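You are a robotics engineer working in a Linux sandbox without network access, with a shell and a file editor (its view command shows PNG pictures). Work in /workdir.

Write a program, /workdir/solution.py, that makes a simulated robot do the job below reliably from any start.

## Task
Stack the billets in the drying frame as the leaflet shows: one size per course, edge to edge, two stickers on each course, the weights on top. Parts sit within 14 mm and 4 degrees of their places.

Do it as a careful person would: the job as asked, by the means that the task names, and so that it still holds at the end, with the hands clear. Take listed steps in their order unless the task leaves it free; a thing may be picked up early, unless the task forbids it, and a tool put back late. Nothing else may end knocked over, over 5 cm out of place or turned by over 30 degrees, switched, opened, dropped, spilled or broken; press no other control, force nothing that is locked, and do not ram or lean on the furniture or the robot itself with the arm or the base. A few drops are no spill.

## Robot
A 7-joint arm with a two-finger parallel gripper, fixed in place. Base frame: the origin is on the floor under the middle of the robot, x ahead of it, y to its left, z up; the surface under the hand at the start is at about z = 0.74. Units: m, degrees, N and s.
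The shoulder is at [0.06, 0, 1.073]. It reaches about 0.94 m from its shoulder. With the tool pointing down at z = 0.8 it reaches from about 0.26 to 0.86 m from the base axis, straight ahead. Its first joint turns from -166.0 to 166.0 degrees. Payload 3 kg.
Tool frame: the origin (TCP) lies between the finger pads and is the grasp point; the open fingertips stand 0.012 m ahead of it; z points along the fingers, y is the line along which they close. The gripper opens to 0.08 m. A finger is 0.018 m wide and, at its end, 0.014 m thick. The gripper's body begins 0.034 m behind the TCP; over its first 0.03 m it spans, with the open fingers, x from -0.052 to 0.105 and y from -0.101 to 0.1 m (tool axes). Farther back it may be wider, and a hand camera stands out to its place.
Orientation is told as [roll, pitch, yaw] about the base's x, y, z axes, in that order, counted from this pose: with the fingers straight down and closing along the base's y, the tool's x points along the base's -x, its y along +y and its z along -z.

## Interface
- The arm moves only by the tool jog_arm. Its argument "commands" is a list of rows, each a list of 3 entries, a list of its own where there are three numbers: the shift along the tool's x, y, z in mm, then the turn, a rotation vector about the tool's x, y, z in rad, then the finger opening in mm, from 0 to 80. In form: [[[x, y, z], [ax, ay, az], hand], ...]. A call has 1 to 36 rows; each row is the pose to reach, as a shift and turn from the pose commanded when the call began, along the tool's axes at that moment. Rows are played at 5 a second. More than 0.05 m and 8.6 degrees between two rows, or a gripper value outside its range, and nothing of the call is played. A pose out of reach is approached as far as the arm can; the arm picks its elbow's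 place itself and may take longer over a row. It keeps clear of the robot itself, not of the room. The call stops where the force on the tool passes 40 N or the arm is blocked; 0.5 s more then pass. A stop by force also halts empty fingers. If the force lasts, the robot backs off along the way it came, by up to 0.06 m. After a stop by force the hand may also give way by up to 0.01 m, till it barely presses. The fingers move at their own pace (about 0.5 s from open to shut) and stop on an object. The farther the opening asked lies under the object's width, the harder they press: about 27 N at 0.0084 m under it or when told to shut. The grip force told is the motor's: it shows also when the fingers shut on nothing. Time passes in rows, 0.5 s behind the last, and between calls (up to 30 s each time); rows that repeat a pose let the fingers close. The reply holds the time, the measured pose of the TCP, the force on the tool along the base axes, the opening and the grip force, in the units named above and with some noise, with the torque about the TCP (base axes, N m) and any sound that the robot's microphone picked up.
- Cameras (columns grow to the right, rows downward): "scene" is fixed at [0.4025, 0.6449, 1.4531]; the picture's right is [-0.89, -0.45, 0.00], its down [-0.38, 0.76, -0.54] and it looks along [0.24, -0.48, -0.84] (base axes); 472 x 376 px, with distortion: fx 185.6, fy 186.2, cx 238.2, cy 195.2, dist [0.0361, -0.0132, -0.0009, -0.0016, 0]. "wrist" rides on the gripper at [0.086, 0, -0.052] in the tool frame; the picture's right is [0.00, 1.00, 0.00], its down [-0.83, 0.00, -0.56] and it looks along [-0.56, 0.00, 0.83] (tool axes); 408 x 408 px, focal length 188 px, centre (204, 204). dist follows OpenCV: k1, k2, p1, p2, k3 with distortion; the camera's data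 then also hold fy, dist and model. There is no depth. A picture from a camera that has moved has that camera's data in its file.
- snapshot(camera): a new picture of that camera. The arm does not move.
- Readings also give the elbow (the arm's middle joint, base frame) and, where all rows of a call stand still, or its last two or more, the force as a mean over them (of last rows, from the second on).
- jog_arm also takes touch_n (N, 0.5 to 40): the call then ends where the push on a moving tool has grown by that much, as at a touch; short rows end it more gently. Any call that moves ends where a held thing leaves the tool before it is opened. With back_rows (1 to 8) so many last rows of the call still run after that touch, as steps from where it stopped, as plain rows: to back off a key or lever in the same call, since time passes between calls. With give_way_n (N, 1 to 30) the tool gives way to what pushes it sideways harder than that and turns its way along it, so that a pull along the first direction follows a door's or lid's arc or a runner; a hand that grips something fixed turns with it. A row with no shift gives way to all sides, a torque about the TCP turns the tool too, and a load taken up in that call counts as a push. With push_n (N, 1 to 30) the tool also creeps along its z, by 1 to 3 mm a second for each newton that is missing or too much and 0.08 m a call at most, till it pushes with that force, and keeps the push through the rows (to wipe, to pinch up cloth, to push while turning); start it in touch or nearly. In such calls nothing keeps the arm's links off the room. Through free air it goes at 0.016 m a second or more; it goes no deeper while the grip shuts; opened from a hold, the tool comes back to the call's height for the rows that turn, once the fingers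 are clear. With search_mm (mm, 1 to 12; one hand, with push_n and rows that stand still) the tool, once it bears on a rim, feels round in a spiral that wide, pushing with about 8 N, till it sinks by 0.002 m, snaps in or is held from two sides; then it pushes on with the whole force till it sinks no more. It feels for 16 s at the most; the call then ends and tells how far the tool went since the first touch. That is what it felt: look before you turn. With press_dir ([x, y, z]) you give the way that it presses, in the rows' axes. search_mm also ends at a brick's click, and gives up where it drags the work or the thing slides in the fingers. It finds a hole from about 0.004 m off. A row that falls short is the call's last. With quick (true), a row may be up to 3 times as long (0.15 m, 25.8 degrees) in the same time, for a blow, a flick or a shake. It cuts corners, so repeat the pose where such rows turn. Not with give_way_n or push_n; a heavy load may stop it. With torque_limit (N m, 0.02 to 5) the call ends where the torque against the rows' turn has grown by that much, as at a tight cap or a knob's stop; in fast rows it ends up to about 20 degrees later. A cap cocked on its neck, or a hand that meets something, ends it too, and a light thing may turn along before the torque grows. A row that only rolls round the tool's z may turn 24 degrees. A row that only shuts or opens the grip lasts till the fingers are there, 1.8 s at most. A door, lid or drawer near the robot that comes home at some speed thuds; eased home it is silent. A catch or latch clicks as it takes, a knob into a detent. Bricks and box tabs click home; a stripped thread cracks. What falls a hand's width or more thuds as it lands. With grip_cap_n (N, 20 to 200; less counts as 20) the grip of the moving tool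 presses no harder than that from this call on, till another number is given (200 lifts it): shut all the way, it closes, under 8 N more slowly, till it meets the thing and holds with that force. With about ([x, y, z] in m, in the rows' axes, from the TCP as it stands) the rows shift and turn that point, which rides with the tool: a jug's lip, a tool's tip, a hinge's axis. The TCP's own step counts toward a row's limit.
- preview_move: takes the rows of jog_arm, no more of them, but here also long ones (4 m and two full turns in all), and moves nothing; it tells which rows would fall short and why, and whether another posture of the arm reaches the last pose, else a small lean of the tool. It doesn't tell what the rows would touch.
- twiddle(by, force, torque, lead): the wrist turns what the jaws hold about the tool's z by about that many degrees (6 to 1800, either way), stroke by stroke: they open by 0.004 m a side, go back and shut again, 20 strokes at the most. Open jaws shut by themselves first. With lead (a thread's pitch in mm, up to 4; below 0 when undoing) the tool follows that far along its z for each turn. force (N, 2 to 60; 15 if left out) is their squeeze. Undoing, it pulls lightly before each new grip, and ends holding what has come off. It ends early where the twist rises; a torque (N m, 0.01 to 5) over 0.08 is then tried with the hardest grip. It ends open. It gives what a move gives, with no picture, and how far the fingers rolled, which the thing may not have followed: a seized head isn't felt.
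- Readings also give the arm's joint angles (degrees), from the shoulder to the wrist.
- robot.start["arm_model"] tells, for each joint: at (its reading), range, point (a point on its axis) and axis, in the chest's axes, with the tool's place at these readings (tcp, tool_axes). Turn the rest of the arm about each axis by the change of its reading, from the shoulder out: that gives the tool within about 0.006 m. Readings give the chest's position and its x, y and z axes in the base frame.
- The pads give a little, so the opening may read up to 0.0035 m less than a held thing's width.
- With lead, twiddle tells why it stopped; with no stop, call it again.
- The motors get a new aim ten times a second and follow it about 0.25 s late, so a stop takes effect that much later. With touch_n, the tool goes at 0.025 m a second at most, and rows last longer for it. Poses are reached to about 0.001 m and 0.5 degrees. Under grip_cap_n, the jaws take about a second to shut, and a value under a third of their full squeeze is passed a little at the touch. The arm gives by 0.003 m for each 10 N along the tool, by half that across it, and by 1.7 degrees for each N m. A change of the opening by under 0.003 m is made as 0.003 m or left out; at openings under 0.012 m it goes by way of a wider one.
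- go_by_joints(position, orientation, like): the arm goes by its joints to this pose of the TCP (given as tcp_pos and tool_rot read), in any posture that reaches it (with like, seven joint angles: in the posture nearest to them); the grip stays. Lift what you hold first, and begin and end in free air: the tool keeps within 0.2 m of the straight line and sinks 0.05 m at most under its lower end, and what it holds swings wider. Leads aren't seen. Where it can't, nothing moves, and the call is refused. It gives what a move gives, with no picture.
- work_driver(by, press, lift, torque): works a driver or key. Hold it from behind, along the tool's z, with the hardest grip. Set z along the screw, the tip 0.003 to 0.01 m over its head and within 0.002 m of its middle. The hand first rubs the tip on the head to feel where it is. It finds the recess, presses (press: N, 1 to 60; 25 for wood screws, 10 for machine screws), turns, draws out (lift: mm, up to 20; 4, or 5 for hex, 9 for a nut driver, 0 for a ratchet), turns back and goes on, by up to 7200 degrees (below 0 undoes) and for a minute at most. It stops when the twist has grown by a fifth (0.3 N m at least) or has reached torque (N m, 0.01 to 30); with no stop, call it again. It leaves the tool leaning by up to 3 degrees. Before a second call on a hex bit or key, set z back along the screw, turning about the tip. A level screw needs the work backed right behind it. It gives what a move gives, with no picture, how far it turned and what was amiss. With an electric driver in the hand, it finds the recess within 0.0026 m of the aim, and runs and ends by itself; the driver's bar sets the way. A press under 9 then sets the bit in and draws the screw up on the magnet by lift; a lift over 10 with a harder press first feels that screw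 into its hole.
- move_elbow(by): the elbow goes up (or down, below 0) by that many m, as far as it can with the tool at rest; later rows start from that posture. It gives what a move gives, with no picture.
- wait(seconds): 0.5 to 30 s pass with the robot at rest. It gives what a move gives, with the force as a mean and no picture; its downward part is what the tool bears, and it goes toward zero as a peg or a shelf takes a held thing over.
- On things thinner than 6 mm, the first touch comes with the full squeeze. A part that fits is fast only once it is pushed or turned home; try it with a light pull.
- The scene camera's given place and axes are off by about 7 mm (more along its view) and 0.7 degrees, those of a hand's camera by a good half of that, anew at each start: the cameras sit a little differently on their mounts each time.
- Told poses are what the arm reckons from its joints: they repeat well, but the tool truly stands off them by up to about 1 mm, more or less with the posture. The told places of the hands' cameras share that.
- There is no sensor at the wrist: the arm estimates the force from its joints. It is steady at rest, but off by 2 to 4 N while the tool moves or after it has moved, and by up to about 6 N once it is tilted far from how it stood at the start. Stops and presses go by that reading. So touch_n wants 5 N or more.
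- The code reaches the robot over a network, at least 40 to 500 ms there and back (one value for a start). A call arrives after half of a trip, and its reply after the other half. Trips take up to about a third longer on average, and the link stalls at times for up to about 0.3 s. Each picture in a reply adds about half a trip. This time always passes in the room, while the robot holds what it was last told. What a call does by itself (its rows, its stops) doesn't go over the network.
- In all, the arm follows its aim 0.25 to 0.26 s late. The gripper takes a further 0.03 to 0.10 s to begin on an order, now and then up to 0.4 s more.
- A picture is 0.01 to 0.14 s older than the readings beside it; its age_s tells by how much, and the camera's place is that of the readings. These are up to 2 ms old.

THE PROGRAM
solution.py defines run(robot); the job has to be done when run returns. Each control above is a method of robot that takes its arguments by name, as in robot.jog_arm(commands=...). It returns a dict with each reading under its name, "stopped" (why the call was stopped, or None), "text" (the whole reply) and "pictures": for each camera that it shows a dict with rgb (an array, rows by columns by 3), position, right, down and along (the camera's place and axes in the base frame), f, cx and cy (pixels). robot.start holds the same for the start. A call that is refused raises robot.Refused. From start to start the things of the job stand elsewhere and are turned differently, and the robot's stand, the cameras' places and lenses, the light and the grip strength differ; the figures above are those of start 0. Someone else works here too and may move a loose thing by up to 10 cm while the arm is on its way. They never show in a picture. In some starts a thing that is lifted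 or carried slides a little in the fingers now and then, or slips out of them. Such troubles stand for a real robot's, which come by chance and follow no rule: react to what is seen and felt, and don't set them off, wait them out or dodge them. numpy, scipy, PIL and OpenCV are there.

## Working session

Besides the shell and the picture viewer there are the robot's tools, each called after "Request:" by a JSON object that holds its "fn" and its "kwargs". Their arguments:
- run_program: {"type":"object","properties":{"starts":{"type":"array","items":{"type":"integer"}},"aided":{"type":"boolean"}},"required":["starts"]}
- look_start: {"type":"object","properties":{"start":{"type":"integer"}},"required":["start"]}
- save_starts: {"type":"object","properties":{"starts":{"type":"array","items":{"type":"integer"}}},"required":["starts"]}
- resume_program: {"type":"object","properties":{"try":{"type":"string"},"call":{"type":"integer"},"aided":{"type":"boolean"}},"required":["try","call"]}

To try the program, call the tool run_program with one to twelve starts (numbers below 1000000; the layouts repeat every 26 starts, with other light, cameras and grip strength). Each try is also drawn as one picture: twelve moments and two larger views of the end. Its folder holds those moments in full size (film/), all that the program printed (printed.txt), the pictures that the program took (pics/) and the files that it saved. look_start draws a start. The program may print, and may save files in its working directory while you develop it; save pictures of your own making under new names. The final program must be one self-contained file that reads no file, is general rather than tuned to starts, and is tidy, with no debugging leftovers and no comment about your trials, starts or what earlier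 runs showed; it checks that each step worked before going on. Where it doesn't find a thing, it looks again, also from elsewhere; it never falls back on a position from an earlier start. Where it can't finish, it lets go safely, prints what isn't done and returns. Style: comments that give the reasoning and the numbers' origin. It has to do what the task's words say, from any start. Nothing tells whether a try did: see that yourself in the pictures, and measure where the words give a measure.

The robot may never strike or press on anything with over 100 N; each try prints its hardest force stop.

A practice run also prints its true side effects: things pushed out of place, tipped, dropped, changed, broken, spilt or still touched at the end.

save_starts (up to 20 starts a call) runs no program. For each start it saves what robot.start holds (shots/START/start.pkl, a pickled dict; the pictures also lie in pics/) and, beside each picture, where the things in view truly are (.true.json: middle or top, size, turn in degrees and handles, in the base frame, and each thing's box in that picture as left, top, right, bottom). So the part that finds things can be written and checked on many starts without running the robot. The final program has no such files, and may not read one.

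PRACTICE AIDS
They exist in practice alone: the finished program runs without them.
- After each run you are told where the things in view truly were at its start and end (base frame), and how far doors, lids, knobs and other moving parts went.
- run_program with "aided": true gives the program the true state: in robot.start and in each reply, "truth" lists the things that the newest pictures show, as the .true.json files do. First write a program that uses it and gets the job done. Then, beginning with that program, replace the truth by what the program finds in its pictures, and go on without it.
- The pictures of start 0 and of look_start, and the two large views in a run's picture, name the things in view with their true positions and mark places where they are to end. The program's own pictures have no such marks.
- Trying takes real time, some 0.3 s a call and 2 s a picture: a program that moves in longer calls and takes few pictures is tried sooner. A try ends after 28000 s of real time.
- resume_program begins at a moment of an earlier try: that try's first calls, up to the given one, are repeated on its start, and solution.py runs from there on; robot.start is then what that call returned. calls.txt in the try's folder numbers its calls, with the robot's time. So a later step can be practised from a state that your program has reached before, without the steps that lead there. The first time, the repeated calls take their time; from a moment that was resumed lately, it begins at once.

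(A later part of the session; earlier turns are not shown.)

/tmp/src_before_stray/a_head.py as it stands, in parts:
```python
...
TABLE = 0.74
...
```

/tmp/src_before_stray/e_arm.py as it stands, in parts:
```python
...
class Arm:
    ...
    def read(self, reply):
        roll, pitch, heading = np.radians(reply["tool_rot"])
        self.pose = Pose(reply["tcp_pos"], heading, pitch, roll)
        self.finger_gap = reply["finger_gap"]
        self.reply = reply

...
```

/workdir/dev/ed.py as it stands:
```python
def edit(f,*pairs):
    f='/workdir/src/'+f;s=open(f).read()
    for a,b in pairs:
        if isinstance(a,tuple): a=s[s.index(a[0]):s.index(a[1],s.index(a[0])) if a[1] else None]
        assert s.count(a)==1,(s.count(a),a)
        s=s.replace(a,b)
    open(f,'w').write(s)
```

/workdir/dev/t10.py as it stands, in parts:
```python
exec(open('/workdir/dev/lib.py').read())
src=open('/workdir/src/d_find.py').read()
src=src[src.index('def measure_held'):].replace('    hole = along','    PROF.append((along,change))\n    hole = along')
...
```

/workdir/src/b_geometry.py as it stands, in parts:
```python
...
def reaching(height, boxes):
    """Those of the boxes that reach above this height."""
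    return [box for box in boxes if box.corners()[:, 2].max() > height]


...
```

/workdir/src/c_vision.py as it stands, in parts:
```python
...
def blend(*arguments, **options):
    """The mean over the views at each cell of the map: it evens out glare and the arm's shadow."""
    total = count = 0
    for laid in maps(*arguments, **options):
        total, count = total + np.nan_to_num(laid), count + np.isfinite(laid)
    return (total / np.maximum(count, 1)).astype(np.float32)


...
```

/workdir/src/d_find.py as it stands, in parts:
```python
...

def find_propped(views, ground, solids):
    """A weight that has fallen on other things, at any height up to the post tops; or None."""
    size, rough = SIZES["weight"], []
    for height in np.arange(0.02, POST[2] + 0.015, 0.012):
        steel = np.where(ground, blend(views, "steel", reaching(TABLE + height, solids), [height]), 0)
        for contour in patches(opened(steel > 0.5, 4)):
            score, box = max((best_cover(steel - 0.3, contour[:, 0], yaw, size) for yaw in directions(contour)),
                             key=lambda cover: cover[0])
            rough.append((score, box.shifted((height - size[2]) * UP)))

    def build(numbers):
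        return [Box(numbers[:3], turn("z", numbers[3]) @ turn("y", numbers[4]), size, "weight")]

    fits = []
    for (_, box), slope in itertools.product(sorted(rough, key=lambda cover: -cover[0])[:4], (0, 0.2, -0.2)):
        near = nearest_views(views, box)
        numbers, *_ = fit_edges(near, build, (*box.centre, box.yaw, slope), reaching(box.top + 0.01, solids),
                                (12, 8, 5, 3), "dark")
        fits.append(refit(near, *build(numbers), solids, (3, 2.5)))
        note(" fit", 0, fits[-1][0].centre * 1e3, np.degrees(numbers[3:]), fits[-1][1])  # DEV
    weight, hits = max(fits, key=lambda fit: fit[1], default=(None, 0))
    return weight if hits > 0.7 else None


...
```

```bash
cd /workdir && cat src/g_plan.py
```

```text
# --------------------------------------------------------------------------------- planning

RISE = 0.25 * UP  # the hand comes straight down to a part and leaves straight up
STILL = np.zeros(3)
SLACK = 0.003  # least room between an open finger and the part
SHOWING = np.radians(22)  # leaning this far, the camera sees the hole of a held weight
PITCHES = [0, SHOWING, *np.radians([7, 14, 30, 38, -7, -14])]  # at -21 degrees the camera meets the part
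PRESS_PITCHES = np.radians([12, -12, 0, 25, -17, -28, 38])  # and at -35 the bench


class Move(NamedTuple):
    """The hand, so far open, meets the part at `pose` and drags, carries or stacks it to `goal`."""
    action: str
    part: Box
    pose: Pose
    opening: float
    goal: Box = None

    @property
    def shift(self):
        """The hand's way along the bench."""
        return self.goal.centre - self.part.centre if self.action == "drag" else STILL

    def room(self, boxes):
        """For each box, the room beyond the safe margin as the hand comes down, shifts and goes up."""
        legs = [(self.pose, RISE)]
        if self.shift.any():
            legs += [(self.pose, self.shift), (self.pose.shifted(self.shift), RISE)]
        return np.min([np.minimum(gaps(pose.fingers(self.opening), boxes, way) - 0.0015,
                                  gaps(pose.body(), boxes, way) - 0.005) for pose, way in legs], axis=0)

    def possible(self, fixed):
        ends = (self.pose, self.pose.at_height(CRUISE), self.pose.shifted(self.shift))
        return all(pose.reachable() for pose in ends) and self.room(fixed).min() > 0

    def for_part(self, part):
        """The same move for a part that lies elsewhere."""
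        return self._replace(part=part, pose=self.pose.along_with(self.part, part))

    def put(self, goal, fixed):
        """This grip as it sets the part down at the goal, either way round; or None."""
        puts = [self.for_part(goal.facing(goal.yaw + half)) for half in (0, np.pi)]
        puts.sort(key=lambda put: abs(put.pose.polar()[3] - np.pi / 4))
        return next((put for put in puts if put.possible(fixed)), None)


def grip_depth(part):
    """The tips go down beside a part as far as they are thin, and stay 2 mm off its bed."""
    return min(part.size[2] - 0.002, 0.017)


def level_with(part, spot, heading, pitch):
    """The pose over a spot that has the tips at their depth beside the part."""
    tips = part.top - grip_depth(part)
    x, y, _ = spot + direction(heading) * 0.006 * np.sin(pitch)
    return Pose((x, y, tips + TIP * np.cos(pitch) + 0.0095 * abs(np.sin(pitch))), heading, pitch)


def grips(part, fixed, pitches=PITCHES, offsets=(0, -0.5, 0.5, -1, 1)):
    """Ways to grip a part across its width and lift it, the plainest first."""
    if gap([part.grown(-0.003)], fixed, RISE) < 0:
        return
    # Off its middle a part turns in the pads at about 0.15 N m; the full offsets load them by 0.08.
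    offsets = np.multiply(offsets, {"weight": 0.012, "sticker": 0.07}.get(part.kind, 0.055))
    for offset, pitch in sorted(itertools.product(offsets, pitches), key=lambda o: 12 * abs(o[0]) + abs(o[1])):
        for heading in (part.yaw, part.yaw + np.pi):
            pose = level_with(part, part.centre + direction(heading) * offset, heading, pitch)
            move = Move("carry", part, pose, part.size[1] + 2 * SLACK)
            if move.possible(fixed):
                yield move


def pushes(part, shift, fixed):
    """Ways to shove a part with the back of a finger, which starts 6 mm from the middle of a side or end."""
    way = unit(shift)
    behind = abs(way @ part.axes) @ part.size / 2 + 0.006 + FINGER
    # Shut fingers are stiffer. Beside a post, only an open or leaning hand keeps the camera clear.
    for (pitch, offset), opening, side in itertools.product([(0, 0), (14, 0.008), (0, -0.02)], (0, OPEN), (1, -1)):
        heading = np.arctan2(way[1], way[0]) + side * np.pi / 2
        spot = part.centre - way * (behind + opening / 2) + direction(heading) * offset
        move = Move("drag", part, level_with(part, spot, heading, np.radians(pitch)), opening,
                    part.shifted(shift + 0.006 * way))
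        if move.possible(fixed):
            yield move


def drags(part, shift, fixed):
    """Ways to shift a part with the fingertips pressed on its top: the pads grip better than the bench.

    Two open tips along the part keep it from turning. Lengthwise, shut tips near an end do as well.
    """
    across = unit(shift) @ part.axes[:, 1]
    # Pressed behind its middle line a part slides; pressed at its leading edge it rolls over.
    lead = part.size[1] / 2 - 0.003 if part.on_side else -0.003
    touches = [(OPEN, offset, swing) for offset in (0, -0.03, 0.03) for swing in (90, -90)]
    if abs(across) < 0.1:
        end = np.sign(shift @ part.axes[:, 0]) * (part.size[0] / 2 - 0.025)
        touches += itertools.product([0], (end, -end), range(0, 360, 45))
    for pitch, (opening, offset, swing) in itertools.product(PRESS_PITCHES, touches):
        hand = Pose((0, 0, 0), part.yaw + np.radians(swing), pitch)
        spot = part.point(offset, lead * across, part.size[2] / 2)  # for the tips' lowest edge
        move = Move("drag", part, hand.shifted(spot - hand.point(-0.009 * np.sign(pitch), 0, TIP)), opening,
                    part.shifted(shift))
        if move.possible(fixed):
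            yield move


def first(count, items):
    return list(itertools.islice(items, count))


class Planner:
    """Chooses the next move. Parts are moved aside or early only where the job calls for it."""

    def __init__(self, place, tried=()):
        self.place = place
        self.tried = tried
        self.places = places(place.frame)
        self.now = self.fixed(len(place.stack))
        self.at_end = self.fixed(len(self.places))

    def fixed(self, count):
        """All that stays where it is, with so many parts stacked. A course shifts as it is laid."""
        return self.place.fixtures() + [box.grown((0.004, 0.012, 0)) for box in self.places[:count]]

    def next_move(self, landing, tried):
        """Rescues what the next part of the stack would hem in, else fetches that part.

        A move that has been tried may well fail again, so it is made only where no other serves.
        """
        loose = sorted(self.place.loose, key=lambda part: np.linalg.norm(part.centre - SHOULDER))
        after = self.fixed(len(self.place.stack) + 1)
        hemmed = [part for part in loose if not any(grips(part, self.at_end))]
        urgent = [part for part in loose if part.on_side]
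        urgent += [part for part in hemmed if self.hardship(part, after) > min(self.hardship(part, self.now), 2)]
        wanted = sorted((part for part in loose if part.kind == landing.kind and not part.on_side),
                        key=lambda part: (part not in urgent, part not in hemmed))
        planners = (Planner(self.place, tried), self)
        for part, planner in itertools.product(urgent, planners):
            move = (planner.fetch([part], landing) if part in wanted[:1] else
                    part.on_side and planner.roll(part) or planner.put_aside(part))
            if move:
                return move
        return next(filter(None, (planner.fetch(wanted, landing) for planner in planners)), None)

    def hardship(self, part, fixed):
        """0 if the part is easy to get, more for a longer drag first. Only wood drags easily."""
        for level, longest in enumerate((0 if part.kind == "weight" else 0.06, 0.11, 0.2)):
            if any(self.ways(part, fixed, longest)):
                return level
        return 3

    def shifts(self, part, fixed, longest):
        """Straight ways along which the part itself can slide, the shortest first."""
        for length in np.arange(0.03, longest, 0.025):
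            for angle in np.radians([90, -90, 0, 180, 45, -45, 135, -135]):
                shift = length * direction(part.yaw + angle)
                if self.place.holds(part.shifted(shift)) and gap([part.grown(-0.003)], fixed, shift) > 0:
                    yield shift

    def untried(self, moves):
        return (move for move in moves if not any(map(move.pose.is_like, self.tried)))

    def ways(self, part, fixed, longest=0.2):
        """Lists of moves that end with a grip on the part, whatever other loose parts are in the way."""
        for grip in self.untried(grips(part, fixed)):
            yield [grip]
        for shift in self.shifts(part, fixed, longest):
            # A drag falls up to 12 mm short, and the grip has to work from there too.
            then = [grip for grip in grips(part.shifted(shift), fixed, PITCHES[:3], [0])
                    if grip.for_part(grip.part.shifted(-0.012 * unit(shift))).possible(fixed)]
            for drag in first(2 if then else 0, self.untried(drags(part, shift, fixed))):
                yield from ([drag, grip] for grip in then)

    def detours(self, part, deeper=True):
        """Ways that take two drags, or failing that, three."""
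        starts = []
        for shift in self.shifts(part, self.now, 0.2):
            for drag in first(1, self.untried(drags(part, shift, self.now))):
                starts.append(drag)
                yield from ([drag, *way] for way in first(3, self.ways(drag.goal, self.now, 0.11)))
        for drag in starts[-2:] if deeper else ():
            yield from ([drag, *way] for way in self.detours(drag.goal, deeper=False))

    def roll(self, part):
        """A drag that lays a part flat from its side, if there is room for it to fall and skid."""
        others = self.now + [other for other in self.place.loose if other is not part]
        shifts = [side * (part.size[2] + 0.005) * part.axes[:, 1] for side in (1, -1)]
        return next((drag for shift in shifts
                     if self.place.holds(part.shifted(2 * shift)) and gap([part.grown(-0.003)], others, 1.5 * shift) > 0
                     for drag in self.untried(drags(part, shift, others))), None)

    def blockers(self, way, parts=None):
        """The loose parts, or those given, that are in this way."""
        others = [part for part in parts or self.place.loose if part is not way[0].part]
        room = way[-1].room(others)
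        for drag in way[:-1]:
            room = np.min([room - 0.004, drag.room(others), gaps([drag.part.grown(-0.003)], others, drag.shift),
                           gaps([drag.goal], others) - 0.003], axis=0)
        return [part for part, left in zip(others, room) if left < 0]

    def stacks(self, grip, landing):
        """Whether this grip also serves to set the part down on the stack."""
        # Each degree of lean brings 0.7 mm more of a held weight into view.
        shows = abs(grip.part.local(grip.pose.centre)[0]) < 0.004 + 0.04 * (grip.pose.pitch - SHOWING)
        return (shows or grip.part.kind != "weight") and grip.put(landing, self.place.fixtures())

    def fetch(self, parts, landing):
        """The first move towards stacking one of the parts: at once, after a drag, or with a new grip."""
        for longest, part in itertools.product((0, 0.11), parts):
            for way in self.ways(part, self.now, longest):
                if self.stacks(way[-1], landing) and not self.blockers(way):
                    return way[0] if len(way) > 1 else way[0]._replace(action="stack", goal=landing)
        return next(filter(None, map(self.put_aside, parts)), None)

    def put_aside(self, part, waiting=()):
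        """The first move towards bringing the part to a good spot, clear of the ways that wait for it."""
        blocked, spots = {}, self.free_spots(part, waiting)
        others = [other for other in self.place.loose if other is not part]
        for way in self.ways(part, self.now) if any(self.ways(part, self.now)) else first(9, self.detours(part)):
            blockers = self.blockers(way)
            if blockers:
                blocked.setdefault(tuple(blockers), way)
            elif len(way) > 1 and (spots or self.is_good(way[0].goal, others, waiting)):
                return way[0]
            elif len(way) == 1:
                for spot in spots:
                    if way[0].put(spot, self.now + others):
                        return way[0]._replace(goal=spot)
        for blockers in sorted(blocked, key=len)[:3 if len(waiting) < 2 else 0]:
            if not any(way[0].part in blockers for way in waiting):
                for blocker in blockers:
                    move = self.put_aside(blocker, [*waiting, blocked[blockers]])
                    if move:
                        return move
        return None

    def is_good(self, spot, others, waiting):
        """Whether a part could be stacked from this spot at any time, and would block no waiting way."""
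        return (not any(self.blockers(way, [spot]) for way in waiting) and
                any(grips(spot, self.at_end + others, [0] if spot.kind in BILLETS else [SHOWING], [0])))

    def free_spots(self, part, waiting):
        """The best few good spots for the part."""
        place = self.place
        others = [other for other in place.loose if other is not part]
        taken = footprints([*others, *[move.part for way in waiting for move in way], place.leaflet, *frame_pieces(place.frame), *self.places])
        free = cv2.distanceTransform((footprints([place.bench]) & ~taken).astype(np.uint8), cv2.DIST_L2, 5) * CELL
        radius, bearing, yaw = (grid.ravel() for grid in np.meshgrid(
            np.arange(0.3, 0.78, 0.02), np.arange(-1.8, 1.8, 0.012), place.bench.yaw + np.arange(12) * np.pi / 12))
        middles = SHOULDER[:2] + radius[:, None] * np.c_[np.cos(bearing), np.sin(bearing)]
        # The room round 11 points of the part's middle line.
        lines = np.linspace(-1, 1, 11)[:, None, None] * (part.size[0] - part.size[1]) / 2 * np.c_[np.cos(yaw), np.sin(yaw)]
        columns, rows = np.clip(to_cells(middles + lines).astype(int), 0, np.array(MAP_SHAPE[::-1]) - 1).T
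        room = free[rows, columns] - part.size[1] / 2
        # A finger needs 21 mm beside the middle. Up to 35 mm all round is better, and so is a spot
        # within easy reach and away from the frame.
        from_frame = np.linalg.norm(middles - place.frame.centre[:2], axis=1)
        order = np.argsort(abs(radius - 0.45) - 20 * np.minimum(room.min(1), 0.035) - 4 * np.minimum(from_frame, 0.3))
        order = order[(room[order, 5] > 0.021) & (room[order].min(1) > 0.008)]
        spots = (Box.lying(*middles[k], yaw[k], part.size, part.kind) for k in order[::len(order) // 200 + 1])
        return first(12, (spot for spot in spots if self.is_good(spot, others, waiting)))
```

```bash
cd /workdir && cat src/h_work.py; cat dev/devtools.py dev/x_drop.py dev/t32.py
```

```text
# ---------------------------------------------------------------------------------- stacking

COURSE_START = -POST_Y + POST[0] / 2 + 0.003  # a course is begun 3 mm from the posts on one side
PATIENCE = 24  # so many moves may pass with no part stacked; a failed one counts as four
FINGER_GAP = 0.018  # a billet is set down this far from its neighbour: a finger and its way to open


class Stacker(Workplace):
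    """Carries out the planner's moves."""

    def __init__(self, robot):
        super().__init__(robot)
        self.tried = []  # the poses of all moves so far
        self.taken = None  # the grip by which the held part was picked up
        self.doubts = 0  # how often the picture of a held weight has kept it from being stacked
        self.settled = False  # whether the top layer lies as it should

    def layer(self, kind):
        """The parts of this kind that lie uppermost in the stack."""
        return list(itertools.takewhile(lambda part: part.kind == kind, self.stack[::-1]))[::-1]

    def across(self, part, y):
        """The shift across the frame that brings the part's middle to this y."""
        return self.frame.axes[:, 1] * (y - self.frame.local(part.centre)[1])

    def landing(self):
        """Where the next part is set down."""
        place = places(self.frame)[len(self.stack)]
        if place.kind in BILLETS:
            # A course starts at the posts, which leaves room for a finger beside its last billet.
            laid = len(self.layer(place.kind))
            y = COURSE_START + (laid + 0.5) * place.size[1] + (FINGER_GAP if laid else 0)
            return place.shifted(self.across(place, y))
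        if place.kind == "sticker":
            # Over a bearer close to the robot the arm cannot fold enough, so the sticker lands farther in.
            inward = self.frame.axes[:, 0] * -np.sign(self.frame.local(place.centre)[0])
            spots = [place.shifted(by * inward) for by in np.arange(0, 0.1, 0.01)]
            return next((spot for spot in spots if Pose(spot.centre, spot.yaw).fold() > 0.195), place)
        return place

    def lower(self, goal):
        """Goes straight down to the goal, by feel from where anything comes near. Returns how far it fell short."""
        arm = self.arm
        near = self.fixtures() + self.stack
        hand = goal.fingers(arm.finger_gap) + goal.body() + arm.carried(goal)
        free = next((up for up in np.arange(0.035, 0.25, 0.02)
                     if gap([box.shifted(up * UP) for box in hand], near, RISE) > 0.012), 0.25)
        if goal.centre[2] + free < arm.pose.centre[2] - 0.01:
            arm.line(goal.shifted(free * UP))
        elif np.linalg.norm((goal.centre - arm.pose.centre)[:2]) > 0.0007:
            arm.line(goal.at_height(arm.pose.centre[2]))
        # The force reading wanders by up to 4 N as the arm moves, so only a second stop counts.
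        for _ in range(2):
            if not arm.feel(goal, force=8, step=0.004):
                return 0
            note(" STOP", (arm.pose.centre - goal.centre) * 1e3, arm.reply["wrist_force"], arm.reply["moment"])  # DEV
        return arm.pose.centre[2] - goal.centre[2]

    def touch_down(self, pose, above):
        """Lowers the hand till it bears on something. Returns whether that is at the pose, or at most so far above.

        Stretched out, the arm gives by 1 mm for each newton, so it aims 11 mm deeper.
        """
        arm = self.arm
        return (self.lower(pose.shifted(above * UP)) < 0.002 and arm.feel(pose.shifted(-0.011 * UP), step=0.0015)
                and arm.pose.centre[2] > pose.centre[2] - 0.005)

    def lift(self):
        """Goes straight up. The first 30 mm are slow, and end whatever press the arm still holds."""
        arm = self.arm
        if arm.pose.centre[2] < CRUISE - 0.04:
            stopped = arm.jog([arm.pose.shifted(up * UP) for up in (0.004, 0.012, 0.022, 0.03)])
            if stopped:
                raise Trouble(stopped)
        try:
            arm.line(arm.pose.at_height(max(CRUISE, arm.pose.centre[2])))
        except FellShort:
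            arm.unwind()

    def locate(self, move, least):
        """The move for its part as it is seen now."""
        others = self.all_but([move.part])
        view = self.look()
        seen, hits = refit([view], move.part, others, (8, 4, 2.5))
        keep("locate", view, move.part, others)  # DEV
        note(" see", (move.part.local(seen.centre) * 1e3)[:2], np.degrees(wrap(seen.yaw - move.part.yaw)), hits)  # DEV
        if hits < least:
            raise Trouble(f"a {move.part.kind} is not where it was")
        self.loose[self.loose.index(move.part)] = seen
        return move.for_part(seen)

    def approach(self, move):
        """Brings the hand just over the part. It looks from high up and, as things get moved, again from close by."""
        self.arm.opening = OPEN
        self.travel(move.pose.at_height(CRUISE))
        move = self.locate(move, 0.6)
        if self.lower(move.pose.shifted(0.08 * UP)):
            raise Trouble("the hand met something over the part")
        return self.locate(move, 0.3)

    def pick(self, move):
        move = self.approach(move)
        arm, width = self.arm, move.part.size[1]
        around = [part for part in self.loose if part is not move.part] + self.stack + self.fixtures()
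        arm.set_opening(width + 2 * np.clip(gap(move.pose.fingers(width), around, RISE) / 2, SLACK, 0.008))
        short = self.lower(move.pose)
        if short > grip_depth(move.part) - 0.009:  # less than half a pad is no safe hold
            raise Trouble("the hand came down on something")
        move = move._replace(pose=move.pose.shifted(short * UP))
        arm.set_opening(0)
        note(" grip", arm.finger_gap * 1e3, arm.reply["gripper_force"])  # DEV
        if not -0.0035 < arm.finger_gap - width < 0.002:
            raise Trouble(f"the fingers did not close on the {move.part.kind}")
        self.loose.remove(move.part)
        arm.take(move.part)
        self.taken = move
        self.lift()
        return move

    def take_over(self, move, fixed):
        """Picks the part up and brings it high over its goal. Returns the pose that sets it down."""
        put = self.pick(move).put(move.goal, fixed + self.loose)
        if not put:
            raise Trouble("the hold does not serve to set the part down")
        self.travel(put.pose.at_height(CRUISE))
        return put.pose

    def let_go(self):
        self.arm.held = None
        self.arm.set_opening(self.arm.finger_gap + 0.005)

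    def set_down(self, pose):
        """Lowers the held part till it rests and lets go. It may have slid 13 mm in the grip."""
        if not self.touch_down(pose, 0.013):
            raise Trouble("the part did not come to rest where it should")
        note(" down", (self.arm.pose.centre - pose.centre) * 1e3)  # DEV
        self.let_go()

    def carry(self, move):
        self.set_down(self.take_over(move, self.fixtures() + self.stack))
        self.loose.append(move.goal)
        self.lift()

    def drag(self, move):
        arm, shift = self.arm, move.shift
        move = self.approach(move)
        arm.set_opening(move.opening)
        if not self.touch_down(move.pose, 0.004):
            raise Trouble(f"the fingers did not meet the {move.part.kind}'s top")
        note(" top", (arm.pose.centre - move.pose.centre) * 1e3)  # DEV
        start, count = arm.pose, int(np.linalg.norm(shift) / 0.0065) + 1
        path = [start] * 4 + [start.shifted(shift * k / count) for k in range(1, count + 1)]
        arm.jog(path[:34] + path[-1:] * 2, push_n=18 if move.part.kind == "weight" else 8,
                press_dir=(-UP @ start.axes).tolist())
        note(" dragged", (arm.pose.centre - start.centre - shift) * 1e3, arm.reply["wrist_force"], arm.reply["stopped"])  # DEV
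        way = arm.pose.centre - start.centre
        self.loose[self.loose.index(move.part)] = move.part.shifted(way * (1, 1, 0))
        self.lift()
        if move.part.on_side or way[2] < -0.004:  # it has rolled over, or the tips have slid off it
            self.survey()

    def push(self, parts, shift):
        """Shoves the first of these stacked parts, and with it the others, which lie against it."""
        if np.linalg.norm(shift) < 0.002:
            return
        arm, kind = self.arm, parts[0].kind
        moves = list(pushes(parts[0], shift, self.room() + frame_posts(self.frame)))
        if not moves and np.linalg.norm(shift) < 0.01:  # 14 mm are allowed
            return
        if not moves:
            raise Trouble(f"there is no room to push the {kind}")
        move = min(moves, key=lambda move: (sum(move.pose.is_like(pose) for pose in self.tried), move.pose.fold() < 0.215))
        self.tried.append(move.pose)
        arm.opening = move.opening
        self.travel(move.pose.at_height(CRUISE))
        if self.lower(move.pose) > 0.003:
            raise Trouble("a finger came down on the stack")
        # A full course slides at 5 N and the frame at 20 N.
        end = move.pose.shifted(move.shift)
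        arm.feel(end, force=12, step=0.002)
        short = (end.centre - arm.pose.centre) @ unit(shift)
        note(" push", short * 1e3, np.array(arm.reply["wrist_force"]) @ unit(shift), bool(arm.reply["stopped"]))  # DEV
        arm.line(arm.pose.shifted(-0.004 * unit(shift)))
        self.lift()
        if short > 0.003:
            raise Trouble(f"the {kind} would not slide")
        self.stack = [part.shifted(shift) if part in parts else part for part in self.stack]

    def close_course(self, kind):
        """Pushes the last billet up to its neighbour, and a full course to the middle of the frame."""
        course, width = self.layer(kind), SIZES[kind][1]
        self.push(course[-1:], self.across(course[-1], self.frame.local(course[0].centre)[1] + (len(course) - 1) * width))
        if len(course) == dict(LAYERS)[kind]:
            course = self.layer(kind)
            self.push(course, self.across(course[0], (1 - len(course)) / 2 * width))

    def inspect_course(self, kind):
        """Looks at the full course from above, and pushes in a billet that stands out at an end."""
        course, arm = self.layer(kind), self.arm
        arm.opening = OPEN
        # Leaning by 12 degrees and looking along the billets, the camera has both their ends in view.
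        poses = [Pose((*self.frame.centre[:2], 1.0), self.frame.yaw + half, np.radians(12)) for half in (0, np.pi)]
        self.travel(min(poses, key=lambda pose: (not pose.reachable(), abs(pose.polar()[3] - np.pi / 4))))
        view = self.look()
        seen, hits = measure_course(view, course, self.all_but(course))
        keep("course", view, course[0], self.stack); note(" course", hits, [np.round(b.local(a.centre)[:2] * 1e3).astype(int) for a, b in zip(seen, course)]); true(course)  # DEV
        for billet, actual in zip(course, seen):
            along = billet.local(actual.centre)[0]
            if hits > 0.6 and abs(along) > 0.009:  # 14 mm are allowed, and the picture is good to 3
                off = billet.shifted(along * billet.axes[:, 0])
                self.stack[self.stack.index(billet)] = off
                self.push([off], billet.centre - off.centre)

    def settle(self):
        """Brings the top layer from where its parts were set down to where they belong."""
        last = self.stack[-1]
        if last.kind == "sticker":
            self.push([last], places(self.frame)[len(self.stack) - 1].centre - last.centre)
        elif last.kind in BILLETS:
            self.close_course(last.kind)
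            if len(self.layer(last.kind)) == dict(LAYERS)[last.kind]:
                self.inspect_course(last.kind)

    def check_frame(self, view):
        """The frame stands loose on the bench too. The held part hides it in some pictures."""
        arm = self.arm
        others = [part.grown(0.004) for part in arm.carried(arm.pose) + self.stack] + self.loose + self.rims()
        seen, misses = refit_frame([view], self.frame, others)
        keep("held", view, arm.carried(arm.pose)[0], self.stack); true(arm.carried(arm.pose))  # DEV
        if len(misses) > 30 and (hit_share(misses) < 0.8 or moved(self.frame, seen) > 0.004): note(" frame?", len(misses), hit_share(misses), moved(self.frame, seen) * 1e3)  # DEV
        if len(misses) > 30 and (hit_share(misses) < 0.5 or moved(self.frame, seen) > 0.008):
            raise Trouble("the frame is not where it was")

    def thread(self, pose, weight):
        """Lowers the held weight over its two posts, 30 mm deep with 1.5 mm of play, and lets go."""
        arm = self.arm
        arm.line(pose.shifted(0.045 * UP))
        arm.feel(pose.shifted(-0.005 * UP), force=9, step=0.002)
        for _ in range(2):
            note(" thread", (arm.pose.centre - pose.centre) @ weight.axes * 1e3)  # DEV
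            if arm.pose.centre[2] > pose.centre[2] + 0.004:
                arm.jog([arm.pose] * 3, push_n=11, search_mm=6, press_dir=(-UP @ arm.pose.axes).tolist())
        short = arm.pose.centre[2] - pose.centre[2]
        if short > 0.024:
            raise Trouble("the weight's holes did not find the posts")
        self.let_go()
        if short > 0.004:
            # It hung lower in the grip, or stuck and has slid home now. Shut tips feel for its top.
            self.lift()
            arm.set_opening(0)
            high = self.lower(pose.shifted((grip_depth(weight) + 0.002) * UP))
            note(" high", short * 1e3, high * 1e3)  # DEV
            if high > 0.003:
                self.lift()
                arm.set_opening(weight.size[1] + 0.016)
                self.lower(pose.shifted(high * UP))
                arm.set_opening(0)
                arm.take(weight.shifted(high * UP))
                raise Trouble("the weight did not slide down the posts")

    def stack_part(self, move):
        arm, landing = self.arm, move.goal
        pose = self.take_over(move, self.fixtures())
        view = self.look()
        self.check_frame(view)
        if landing.kind in BILLETS:
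            # Past the post tops it keeps 8 mm farther from them than where it lands.
            inward = -0.008 * np.sign(self.frame.local(landing.centre)[1]) * self.frame.axes[:, 1]
            if self.lower(pose.shifted(inward + 0.028 * UP)):
                raise Trouble("the billet met something over the stack")
        if landing.kind == "weight":
            # A hole jams on its post at a tilt of 12 degrees, and the search for the posts reaches some
            # 6 mm. If a new grip does not cure it, the picture may mislead, and touch has to decide.
            tilt, off = measure_held(view, *arm.carried(arm.pose))
            if (tilt > np.radians(6) or off > 0.008) and self.doubts < 2:
                self.doubts += 1
                raise Trouble("the weight sits badly in the fingers")
            self.doubts = 0
            self.thread(pose, landing)
        else:
            self.set_down(pose)
        self.stack.append(landing)
        self.settled = False
        self.lift()
        if landing.kind not in BILLETS: keep("placed", self.look(), landing, self.stack); true([landing])  # DEV

    def step(self):
        if self.stack and not self.settled:
            self.settle()
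        self.settled = True
        landing = self.landing()
        move = Planner(self).next_move(landing, self.tried)
        if not move:
            raise Trouble(f"no {landing.kind} was found that the hand can get at")
        note(len(self.stack), move.action, move.part.kind[:3], tuple(int(v * 1e3) for v in move.part.centre[:2]), round(np.degrees(move.pose.pitch)), "t%d" % self.arm.reply["clock"])  # DEV
        self.tried.append(move.pose)
        {"drag": self.drag, "carry": self.carry, "stack": self.stack_part}[move.action](move)

    def free_hand(self):
        """Lifts the hand clear, and puts a held part back where it came from."""
        arm = self.arm
        if not arm.held and arm.finger_gap > arm.opening + 0.003:
            self.let_go()
        self.lift()
        if arm.held:
            self.travel(self.taken.pose.at_height(CRUISE))
            self.lower(self.taken.pose.shifted(-0.002 * UP))
            self.let_go()
            self.lift()
        arm.opening = OPEN

    def work(self):
        """Stacks part by part. After any trouble it frees the hand and maps the bench anew."""
        total, mapped, patience = sum(count for _, count in LAYERS), False, PATIENCE
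        while len(self.stack) < total and patience > 0:
            stacked = len(self.stack)
            try:
                if not mapped:
                    self.free_hand()
                    self.survey()
                    mapped = True
                self.step()
                patience = PATIENCE if len(self.stack) > stacked else patience - 1
            except (Trouble, self.robot.Refused) as trouble:
                print(f"Looking again: {trouble}")
                note("TROUBLE", str(trouble)[:60], self.arm.pose.centre * 1e3, self.arm.reply["wrist_force"], self.arm.reply["clock"], [k[:90] for k in self.arm.reply["text"].split("\n") if "heard" in k or "sound" in k or "reach" in k])  # DEV
                mapped, patience = False, patience - 4
        if len(self.stack) == total:
            print("The stack is complete.")
            return
        with contextlib.suppress(Trouble, self.robot.Refused):
            self.free_hand()
        left = [kind for kind, count in LAYERS for _ in range(count)][len(self.stack):]
        print("Not done. Still to be stacked:", dict(Counter(left)))


def run(robot):
    Stacker(robot).work()
import pickle
def _f(x):
    if isinstance(x,(float,np.floating)): return ('%.2f'%x if abs(x)<1 else '%.1f'%x)
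    if isinstance(x,(np.ndarray,list,tuple)): return '('+' '.join(_f(y) for y in x)+')'
    return str(x)
_LOG=open('log.txt','w')
def note(*a):
    s=' '.join(map(_f,a));_LOG.write(s if s.startswith(' ') else '\n'+s);_LOG.flush()
def _plain(x):
    if isinstance(x,View): return ('view',x._pic,x.opening,x._mount)
    if isinstance(x,Box): return ('box',x.centre,x.axes,x.size,x.kind)
    if isinstance(x,(list,tuple)): return [_plain(y) for y in x]
    return x
_KEEP=open('keep.pkl','wb')
def keep(tag,*a):
    w=_W[0];pickle.dump((tag,_plain(a),_plain([w.frame,w.bench,w.leaflet,w.loose])),_KEEP);_KEEP.flush()
_W=[]
_vi=View.__init__
def _init(self,picture,opening,mount): self._pic=picture;_vi(self,picture,opening,mount)
View.__init__=_init
_sm=View.set_mount
def _set(self,m): self._mount=np.array(m);_sm(self,m)
View.set_mount=_set
_wi=Workplace.__init__
def _winit(self,robot): _W.append(self);_wi(self,robot)
Workplace.__init__=_winit

_TRUTH=[None]
def _look(self):
    r=self.robot.snapshot(camera="wrist");_TRUTH[0]=r.get('truth')
    return View(r["pictures"]["wrist"], self.arm.finger_gap, self.mount)
Workplace.look=_look
def true(boxes):
    if not _TRUTH[0]: return
    for b in boxes:
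        T=[t for t in _TRUTH[0] if t['name'].endswith(b.kind)]
        t=min(T,key=lambda t:np.linalg.norm(t['centre']-b.centre),default=None)
        if t and np.linalg.norm(t['centre']-b.centre)<.04: note(' T',tuple(int(round(v*1e3)) for v in b.local(np.array(t['centre']))),int(round(np.degrees(wrap(np.radians(t['yaw']+90)-b.yaw,np.pi)))))

_POST=open('post.txt','w')
_rd=Arm.read
def _read(self,reply):
    _rd(self,reply)
    if "joint angles" in reply: _POST.write(' '.join(map(str,[reply["clock"],*reply["tcp_pos"],*reply["tool_rot"],*reply["joint angles"],*reply["elbow"]]))+'\n');_POST.flush()
Arm.read=_read
def run(robot):
    w=Stacker(robot);arm=w.arm;w.survey();rng=np.random.default_rng(int(w.frame.centre[0]*1e6))
    for k in range(3):
        try:
            for _ in range(5):
                P=Planner(w);ws=sorted([p for p in w.loose if p.kind=='weight' and not p.on_side],key=lambda p:P.hardship(p,P.now))
                if not ws: return
                ws=ws[:1] if k!=1 else ws[::-1][:1]
                g=next((x[0] for x in P.ways(ws[0],P.now,0) if not P.blockers(x)),None)
                if g: break
                m=P.put_aside(ws[0]);{"drag":w.drag,"carry":w.carry}[m.action](m)
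            w.pick(g)
            while True:
                q=Pose.from_polar(rng.uniform(.36,.62),Pose(w.frame.centre,0).polar()[1]+rng.normal()*.5,CRUISE,rng.uniform(-1,2.5),g.pose.pitch,0)
                if q.reachable() and w.holds(arm.carried(q)[0]) and gap(q.body()+arm.carried(q),w.room())>.03: break
            path=w.route(q);arm.follow(path[:-6]);arm.held=None;arm.opening=.03;arm.jog(path[-6:]);arm.opening=OPEN
            note('dropped',q.centre*1e3)
            w.survey()
        except Trouble as t: note('TROUBLE',t);w.free_hand();w.survey()
exec(open('/workdir/dev/lib.py').read())
import os,re
from multiprocessing import Pool
def job(a):
    r,k=a;t,(V,b,stack),(frame,bench,leaf,loose)=list(kept(r,['resurvey']))[k]
    w=Workplace.__new__(Workplace);w.frame,w.bench,w.leaflet,w.stack=frame,bench,leaf,stack
    wanted=Counter(p.kind for p in places(frame)[len(stack):]);P=find_parts(V,w.ground(),w.screens(),w.rims(),wanted);miss=wanted-Counter(p.kind for p in P)
    out=[];ims=[];t0=time.time();global note
    def note(*a): out.append((np.round(a[2]).astype(int).tolist(),np.round(a[3]).tolist(),round(a[4],2)))
    s=f'{r} {k} {dict(miss)}'
    for _ in range(miss['weight']):
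        out.clear();g=footprints([bench.grown((-.02,-.02,0))])&~footprints([p.grown(.005) for p in P+stack if p.kind=='weight'])
        x=find_propped(V,g,w.screens()+P)
        s+='\n   %s %s'%(max(out,key=lambda o:o[2],default=None),sorted([float(o[2]) for o in out])[::-1][:6])
        if x:
            s+=' gap %.1f'%(gap([x],w.screens()+P)*1e3);P.append(x);v=nearest_views(V,x)[0];c=np.clip(v.project(x.centre).astype(int),130,278)
            ims.append(drawn(v,[x],1,1.3)[c[1]-130:c[1]+130,c[0]-130:c[0]+130])
    return s+' %.0fs'%(time.time()-t0),ims
J=[(os.path.basename(d),k) for d in sorted(glob.glob('runs/%s_*'%sys.argv[1])) for k,_ in enumerate(kept(os.path.basename(d),['resurvey']))]
I=[]
with Pool(2) as p:
    for s,ims in p.imap(job,J):
        if '{}' not in s: print(s)
        I+=ims
show(I,7)
```

```bash
cd /workdir && cat > /tmp/e.py <<'EOF'
exec(open('/workdir/dev/ed.py').read())
edit('d_find.py',
('''def find_propped(views, ground, solids):''','''def find_propped(views, ground, solids, beyond):'''),
('''blend(views, "steel", reaching(TABLE + height, solids), [height]), 0)''','''blend(views, "steel", reaching(TABLE + height, solids) + beyond, [height]), 0)'''),
)
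EOF
python /tmp/e.py && sed -i 's/x=find_propped(V,g,w.screens()+P)/x=find_propped(V,g,w.screens()+P,w.rims()+w.room())/' dev/t32.py && cat dev/lib.py | head -60 && time OMP_NUM_THREADS=1 python dev/t32.py 037
```

```text
import glob,pickle,time,sys
for f in sorted(glob.glob('/workdir/src/*.py')): exec(compile(open(f).read(),f,'exec'))
def load(n): return pickle.load(open(sorted(glob.glob(f'/workdir/runs/*_start{n}/survey.pkl'))[-1],'rb'))
STARTS=[0,2,4,5,6,7,12,13,16,17,19,23]
def tbox(t):
    s=t['size'];return Box(t['centre'],turn('z',np.radians(t['yaw']+90)),(s[1],s[0],s[2]),t['name'].replace('short ',''))
def show(ims,cols,path='/workdir/v/a.png',scale=1):
    h=max(i.shape[0] for i in ims);w=max(i.shape[1] for i in ims)
    ims=[cv2.copyMakeBorder(i,0,h-i.shape[0],0,w-i.shape[1],0) for i in ims];ims+=[ims[0]*0]*(-len(ims)%cols)
    cv2.imwrite(path,cv2.resize(np.vstack([np.hstack(ims[i:i+cols]) for i in range(0,len(ims),cols)]),None,fx=scale,fy=scale,interpolation=cv2.INTER_AREA if scale<1 else cv2.INTER_CUBIC))
def col(m,lo,hi):
    o=cv2.applyColorMap(np.clip((np.nan_to_num(m)-lo)/(hi-lo)*255,0,255).astype('u1'),cv2.COLORMAP_TURBO);o[np.isnan(m)]=0;return o
def world(n,cls=None):
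    d=pickle.load(open('/workdir/dev/worlds.pkl','rb'))[n];cls=cls or Workplace;w=cls.__new__(cls)
    w.bench,w.leaflet,w.frame=[Box(*d[k]) for k in('bench','leaflet','frame')];w.loose=[Box(*p) for p in d['loose']];w.mount=d['mount'];return w
def sketch(w,extra=(),S=300,title=''):
    im=np.full((int(1.1*S),int(1.55*S),3),255,'u1');b=w.bench
    px=lambda P:(np.c_[.775-b.local(P)[:,1],.45-b.local(P)[:,0]]*S*8).astype('i4')
    def dr(x,c,f=True):
        h=cv2.convexHull(px(x.corners()));cv2.fillConvexPoly(im,h,c,cv2.LINE_AA,3) if f else cv2.polylines(im,[h],True,c,1,cv2.LINE_AA,3)
    dr(b,(240,215,190));dr(w.leaflet,(200,200,200))
    for x in frame_pieces(w.frame): dr(x,(0,190,230) if x.size[2]>.02 else (150,230,250))
    C={'square billet':(60,60,200),'narrow billet':(60,160,60),'wide billet':(200,90,60),'sticker':(170,60,170),'weight':(0,0,0)}
    for x in w.loose: dr(x,C[x.kind])
    cv2.circle(im,tuple(int(v) for v in px(SHOULDER[None])[0]),int(.793*S*8),(120,120,120),1,cv2.LINE_AA,3)
    for x,c in extra: dr(x,c,False)
    cv2.putText(im,title,(3,18),0,.6,(0,0,0),2);return im
def note(*a): pass
def keep(*a): pass
def unplain(x):
    if isinstance(x,tuple) and x and isinstance(x[0],str) and x[0]=='view': v=View(*x[1:]);v.rgb=x[1]['rgb'];return v
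    if isinstance(x,tuple) and x and isinstance(x[0],str) and x[0]=='box': return Box(*x[1:])
    if isinstance(x,list): return [unplain(y) for y in x]
    return x
def kept(run,tags=None):
    f=open(sorted(glob.glob(f'/workdir/runs/{run}*/keep.pkl'),key=len)[0],'rb')
    while True:
        try: t,a,w=pickle.load(f)
        except Exception: return
        if not tags or t in tags: yield t,unplain(a),unplain(w)
def drawn(v,boxes=(),k=1,gain=1,c=(0,0,255)):
    im=cv2.resize(np.clip(v.rgb[...,::-1]*float(gain),0,255).astype('u1'),None,fx=k,fy=k,interpolation=cv2.INTER_CUBIC)
    for b in boxes:
        for q in v.project(b.at(outline(b,v.eye)[0])):
            if abs(q).max()<500: cv2.circle(im,tuple(int(x) for x in (q+.5)*k),1,c,-1)
    return im
def true(*a): pass
_M=pickle.load(open('/workdir/shots/0/start.pkl','rb'))['arm_model']
def fk(q):
    R,t=np.eye(3),np.array([0,0,1.073]);P,A=[],[]
    for a,p,ax,v in zip(_M['at'],np.array(_M['point']),np.array(_M['axis']),q):
        P.append(R@p+t);A.append(R@ax);r=Rotation.from_rotvec(np.radians(v-a)*ax).as_matrix();t=R@(p-r@p)+t;R=R@r
    return np.array(P),np.array(A),R@_M['tcp']+t
def pics(run,lo,hi,mount=np.zeros(6)):
    import json,os
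    out=[]
    for f in sorted(glob.glob(f'/workdir/runs/{run}/pics/*_wrist.json'),key=lambda f:int(os.path.basename(f).split('_')[0])):
        if lo<=int(os.path.basename(f).split('_')[0])<=hi:
            p=json.load(open(f));p['rgb']=cv2.imread(f[:-4]+'png')[...,::-1].copy();v=View(p,.08,mount);v.rgb=p['rgb'];out.append(v)
    return out
037_start0 2 {'weight': 1}
   ([481, 280, 754], [176.0, 4.0], np.float64(0.89)) [0.89, 0.89, 0.89, 0.62, 0.62, 0.62] gap -1.5 14s
037_start1 0 {'weight': 1}
   ([596, 30, 776], [-71.0, 0.0], np.float64(0.95)) [0.95, 0.95, 0.95, 0.95, 0.95, 0.95] gap -1.1 14s
037_start1 1 {'weight': 1}
   ([596, 30, 776], [-70.0, 0.0], np.float64(0.96)) [0.96, 0.96, 0.95, 0.95, 0.95, 0.95] gap -1.0 13s
037_start1 2 {'weight': 2}
   ([684, 115, 771], [-176.0, -11.0], np.float64(0.92)) [0.92, 0.92, 0.9, 0.9, 0.9, 0.9] gap 10.1
   ([596, 30, 776], [110.0, -0.0], np.float64(0.94)) [0.94, 0.94, 0.94, 0.94, 0.93, 0.93] gap -1.1 29s
037_start14 0 {'weight': 1}
   ([651, -10, 774], [-166.0, 12.0], np.float64(0.97)) [0.97, 0.97, 0.97, 0.97, 0.97, 0.97] gap 0.4 16s
037_start14 1 {'weight': 1}
   ([648, -16, 773], [-161.0, 12.0], np.float64(0.98)) [0.98, 0.98, 0.98, 0.98, 0.98, 0.98] gap 0.1 13s
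037_start14 2 {'weight': 2}
   ([683, -177, 758], [111.0, -5.0], np.float64(0.95)) [0.95, 0.95, 0.95, 0.95, 0.95, 0.95] gap 0.9
   ([647, -16, 773], [19.0, -12.0], np.float64(0.97)) [0.97, 0.97, 0.97, 0.97, 0.97, 0.97] gap 0.4 25s
037_start20 1 {'weight': 1}
   ([502, 49, 766], [33.0, -8.0], np.float64(0.74)) [0.74, 0.74, 0.74, 0.74, 0.74, 0.74] gap -1.1 16s
037_start20 2 {'weight': 1}
   ([502, 49, 766], [33.0, -9.0], np.float64(0.75)) [0.75, 0.75, 0.75, 0.75, 0.75, 0.75] gap -1.6 20s
037_start3 0 {'weight': 1}
   ([493, 243, 772], [155.0, -4.0], np.float64(0.89)) [0.89, 0.89, 0.89, 0.89, 0.89, 0.89] gap -2.3 17s
037_start3 1 {'weight': 2}
   ([674, 36, 756], [12.0, 5.0], np.float64(0.94)) [0.94, 0.94, 0.94, 0.94, 0.94, 0.94] gap -0.3
   ([493, 243, 772], [155.0, -4.0], np.float64(0.83)) [0.83, 0.83, 0.83, 0.83, 0.83, 0.83] gap -2.0 32s
037_start5 0 {'weight': 1}
   ([515, -225, 760], [49.0, -6.0], np.float64(0.8)) [0.8, 0.8, 0.8, 0.8, 0.8, 0.79] gap -0.0 17s
037_start5 1 {'weight': 2}
   ([422, -305, 767], [39.0, -4.0], np.float64(0.63)) [0.63, 0.63, 0.63, 0.61, 0.6, 0.6]
   ([422, -305, 767], [39.0, -4.0], np.float64(0.63)) [0.63, 0.63, 0.63, 0.61, 0.6, 0.6] 29s
037_start8 0 {'weight': 1}
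   ([495, 286, 777], [-115.0, 0.0], np.float64(0.58)) [0.58, 0.58, 0.57, 0.57, 0.57, 0.41] 15s
037_start8 1 {'weight': 2}
   ([506, 176, 771], [-136.0, 5.0], np.float64(0.64)) [0.64, 0.64, 0.64, 0.64, 0.64, 0.64]
   ([506, 176, 771], [-136.0, 5.0], np.float64(0.64)) [0.64, 0.64, 0.64, 0.64, 0.64, 0.64] 27s
037_start9 0 {'weight': 1}
   ([192, -510, 776], [71.0, 0.0], np.float64(0.81)) [0.81, 0.81, 0.81, 0.81, 0.81, 0.81] gap -0.8 12s
037_start9 1 {'weight': 2}
   ([192, -510, 777], [72.0, -0.0], np.float64(0.78)) [0.78, 0.78, 0.78, 0.78, 0.78, 0.78] gap -0.4
   ([482, -270, 763], [21.0, -0.0], np.float64(0.75)) [0.75, 0.75, 0.75, 0.75, 0.75, 0.75] gap 0.8 19s
real	4m27.933s
user	8m7.607s
sys	0m15.941s
```

View /workdir/v/a.png

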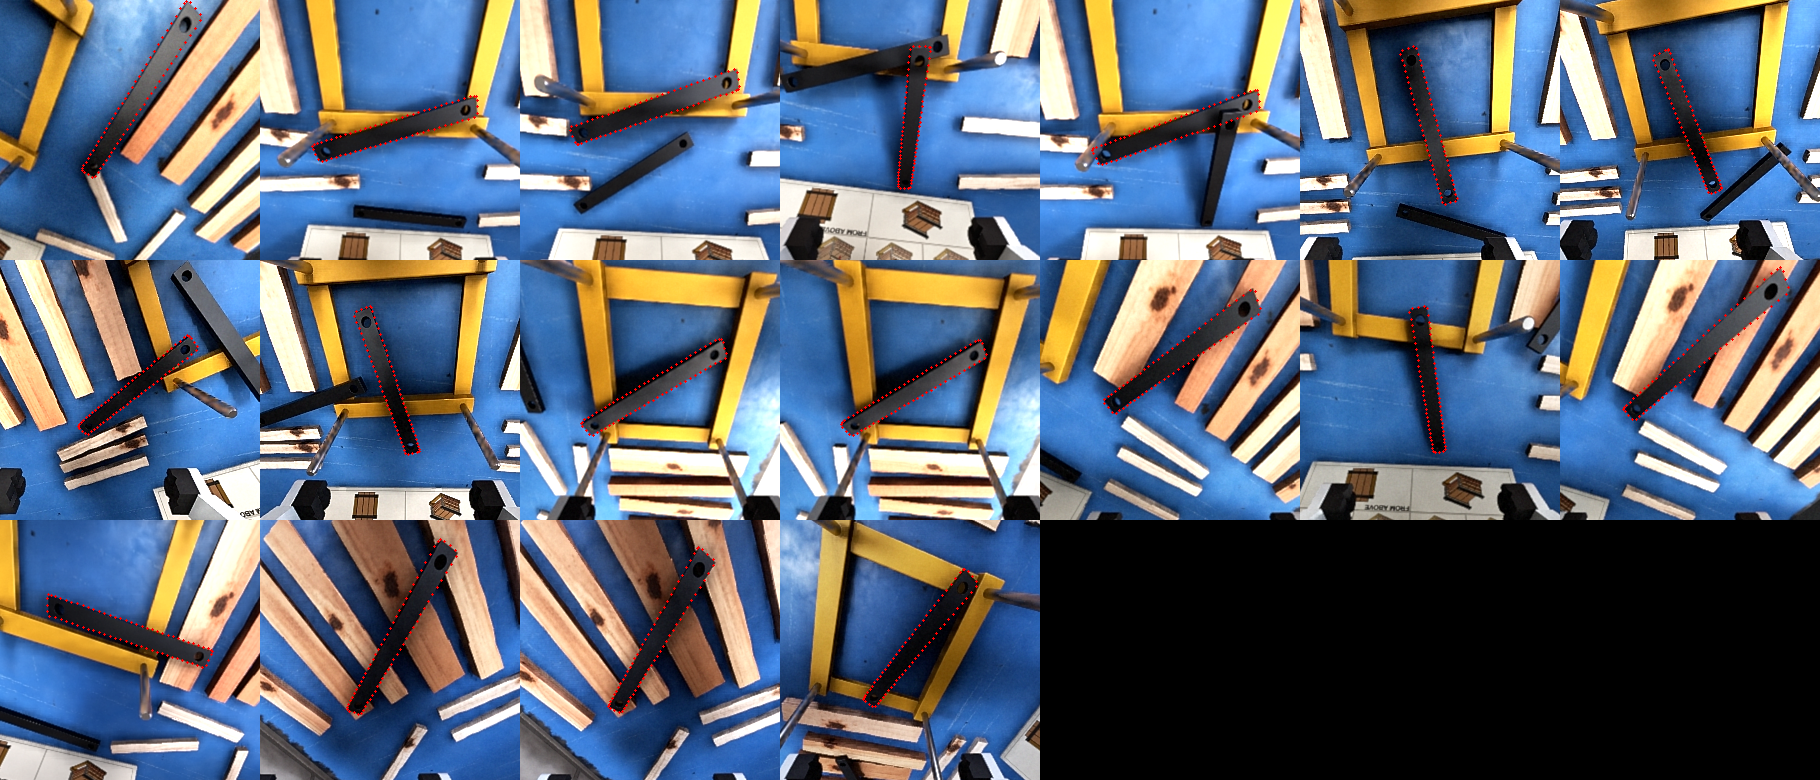

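```bash
cd /workdir && sed -e 's/^J=.*/J=[("037_start5",1),("037_start8",0),("037_start8",1)]/' -e 's/ims.append(drawn(v,\[x\],1,1.3)\[c\[1\]-130:c\[1\]+130,c\[0\]-130:c\[0\]+130\])/ims+=[drawn(v,[x],1,1.3) for v in nearest_views(V,x)[:2]]/' -e 's/show(I,7)/show(I,4)/' dev/t32.py > dev/t33.py && sed -i 's/return weight if hits > 0.7 else None/return weight if hits > 0.55 else None/' src/d_find.py && OMP_NUM_THREADS=1 python dev/t33.py 037
```

```text
037_start5 1 {'weight': 2}
   ([422, -305, 767], [39.0, -4.0], np.float64(0.63)) [0.63, 0.63, 0.63, 0.61, 0.6, 0.6] gap -0.6
   ([517, -228, 769], [51.0, -1.0], np.float64(0.67)) [0.67, 0.66, 0.65, 0.53, 0.47, 0.44] gap -13.2 28s
037_start8 0 {'weight': 1}
   ([495, 286, 777], [-115.0, 0.0], np.float64(0.58)) [0.58, 0.58, 0.57, 0.57, 0.57, 0.41] gap -0.5 14s
037_start8 1 {'weight': 2}
   ([506, 176, 771], [-136.0, 5.0], np.float64(0.64)) [0.64, 0.64, 0.64, 0.64, 0.64, 0.64] gap -2.1
   ([495, 286, 777], [65.0, -0.0], np.float64(0.64)) [0.64, 0.44, 0.4] gap -0.7 20s
```

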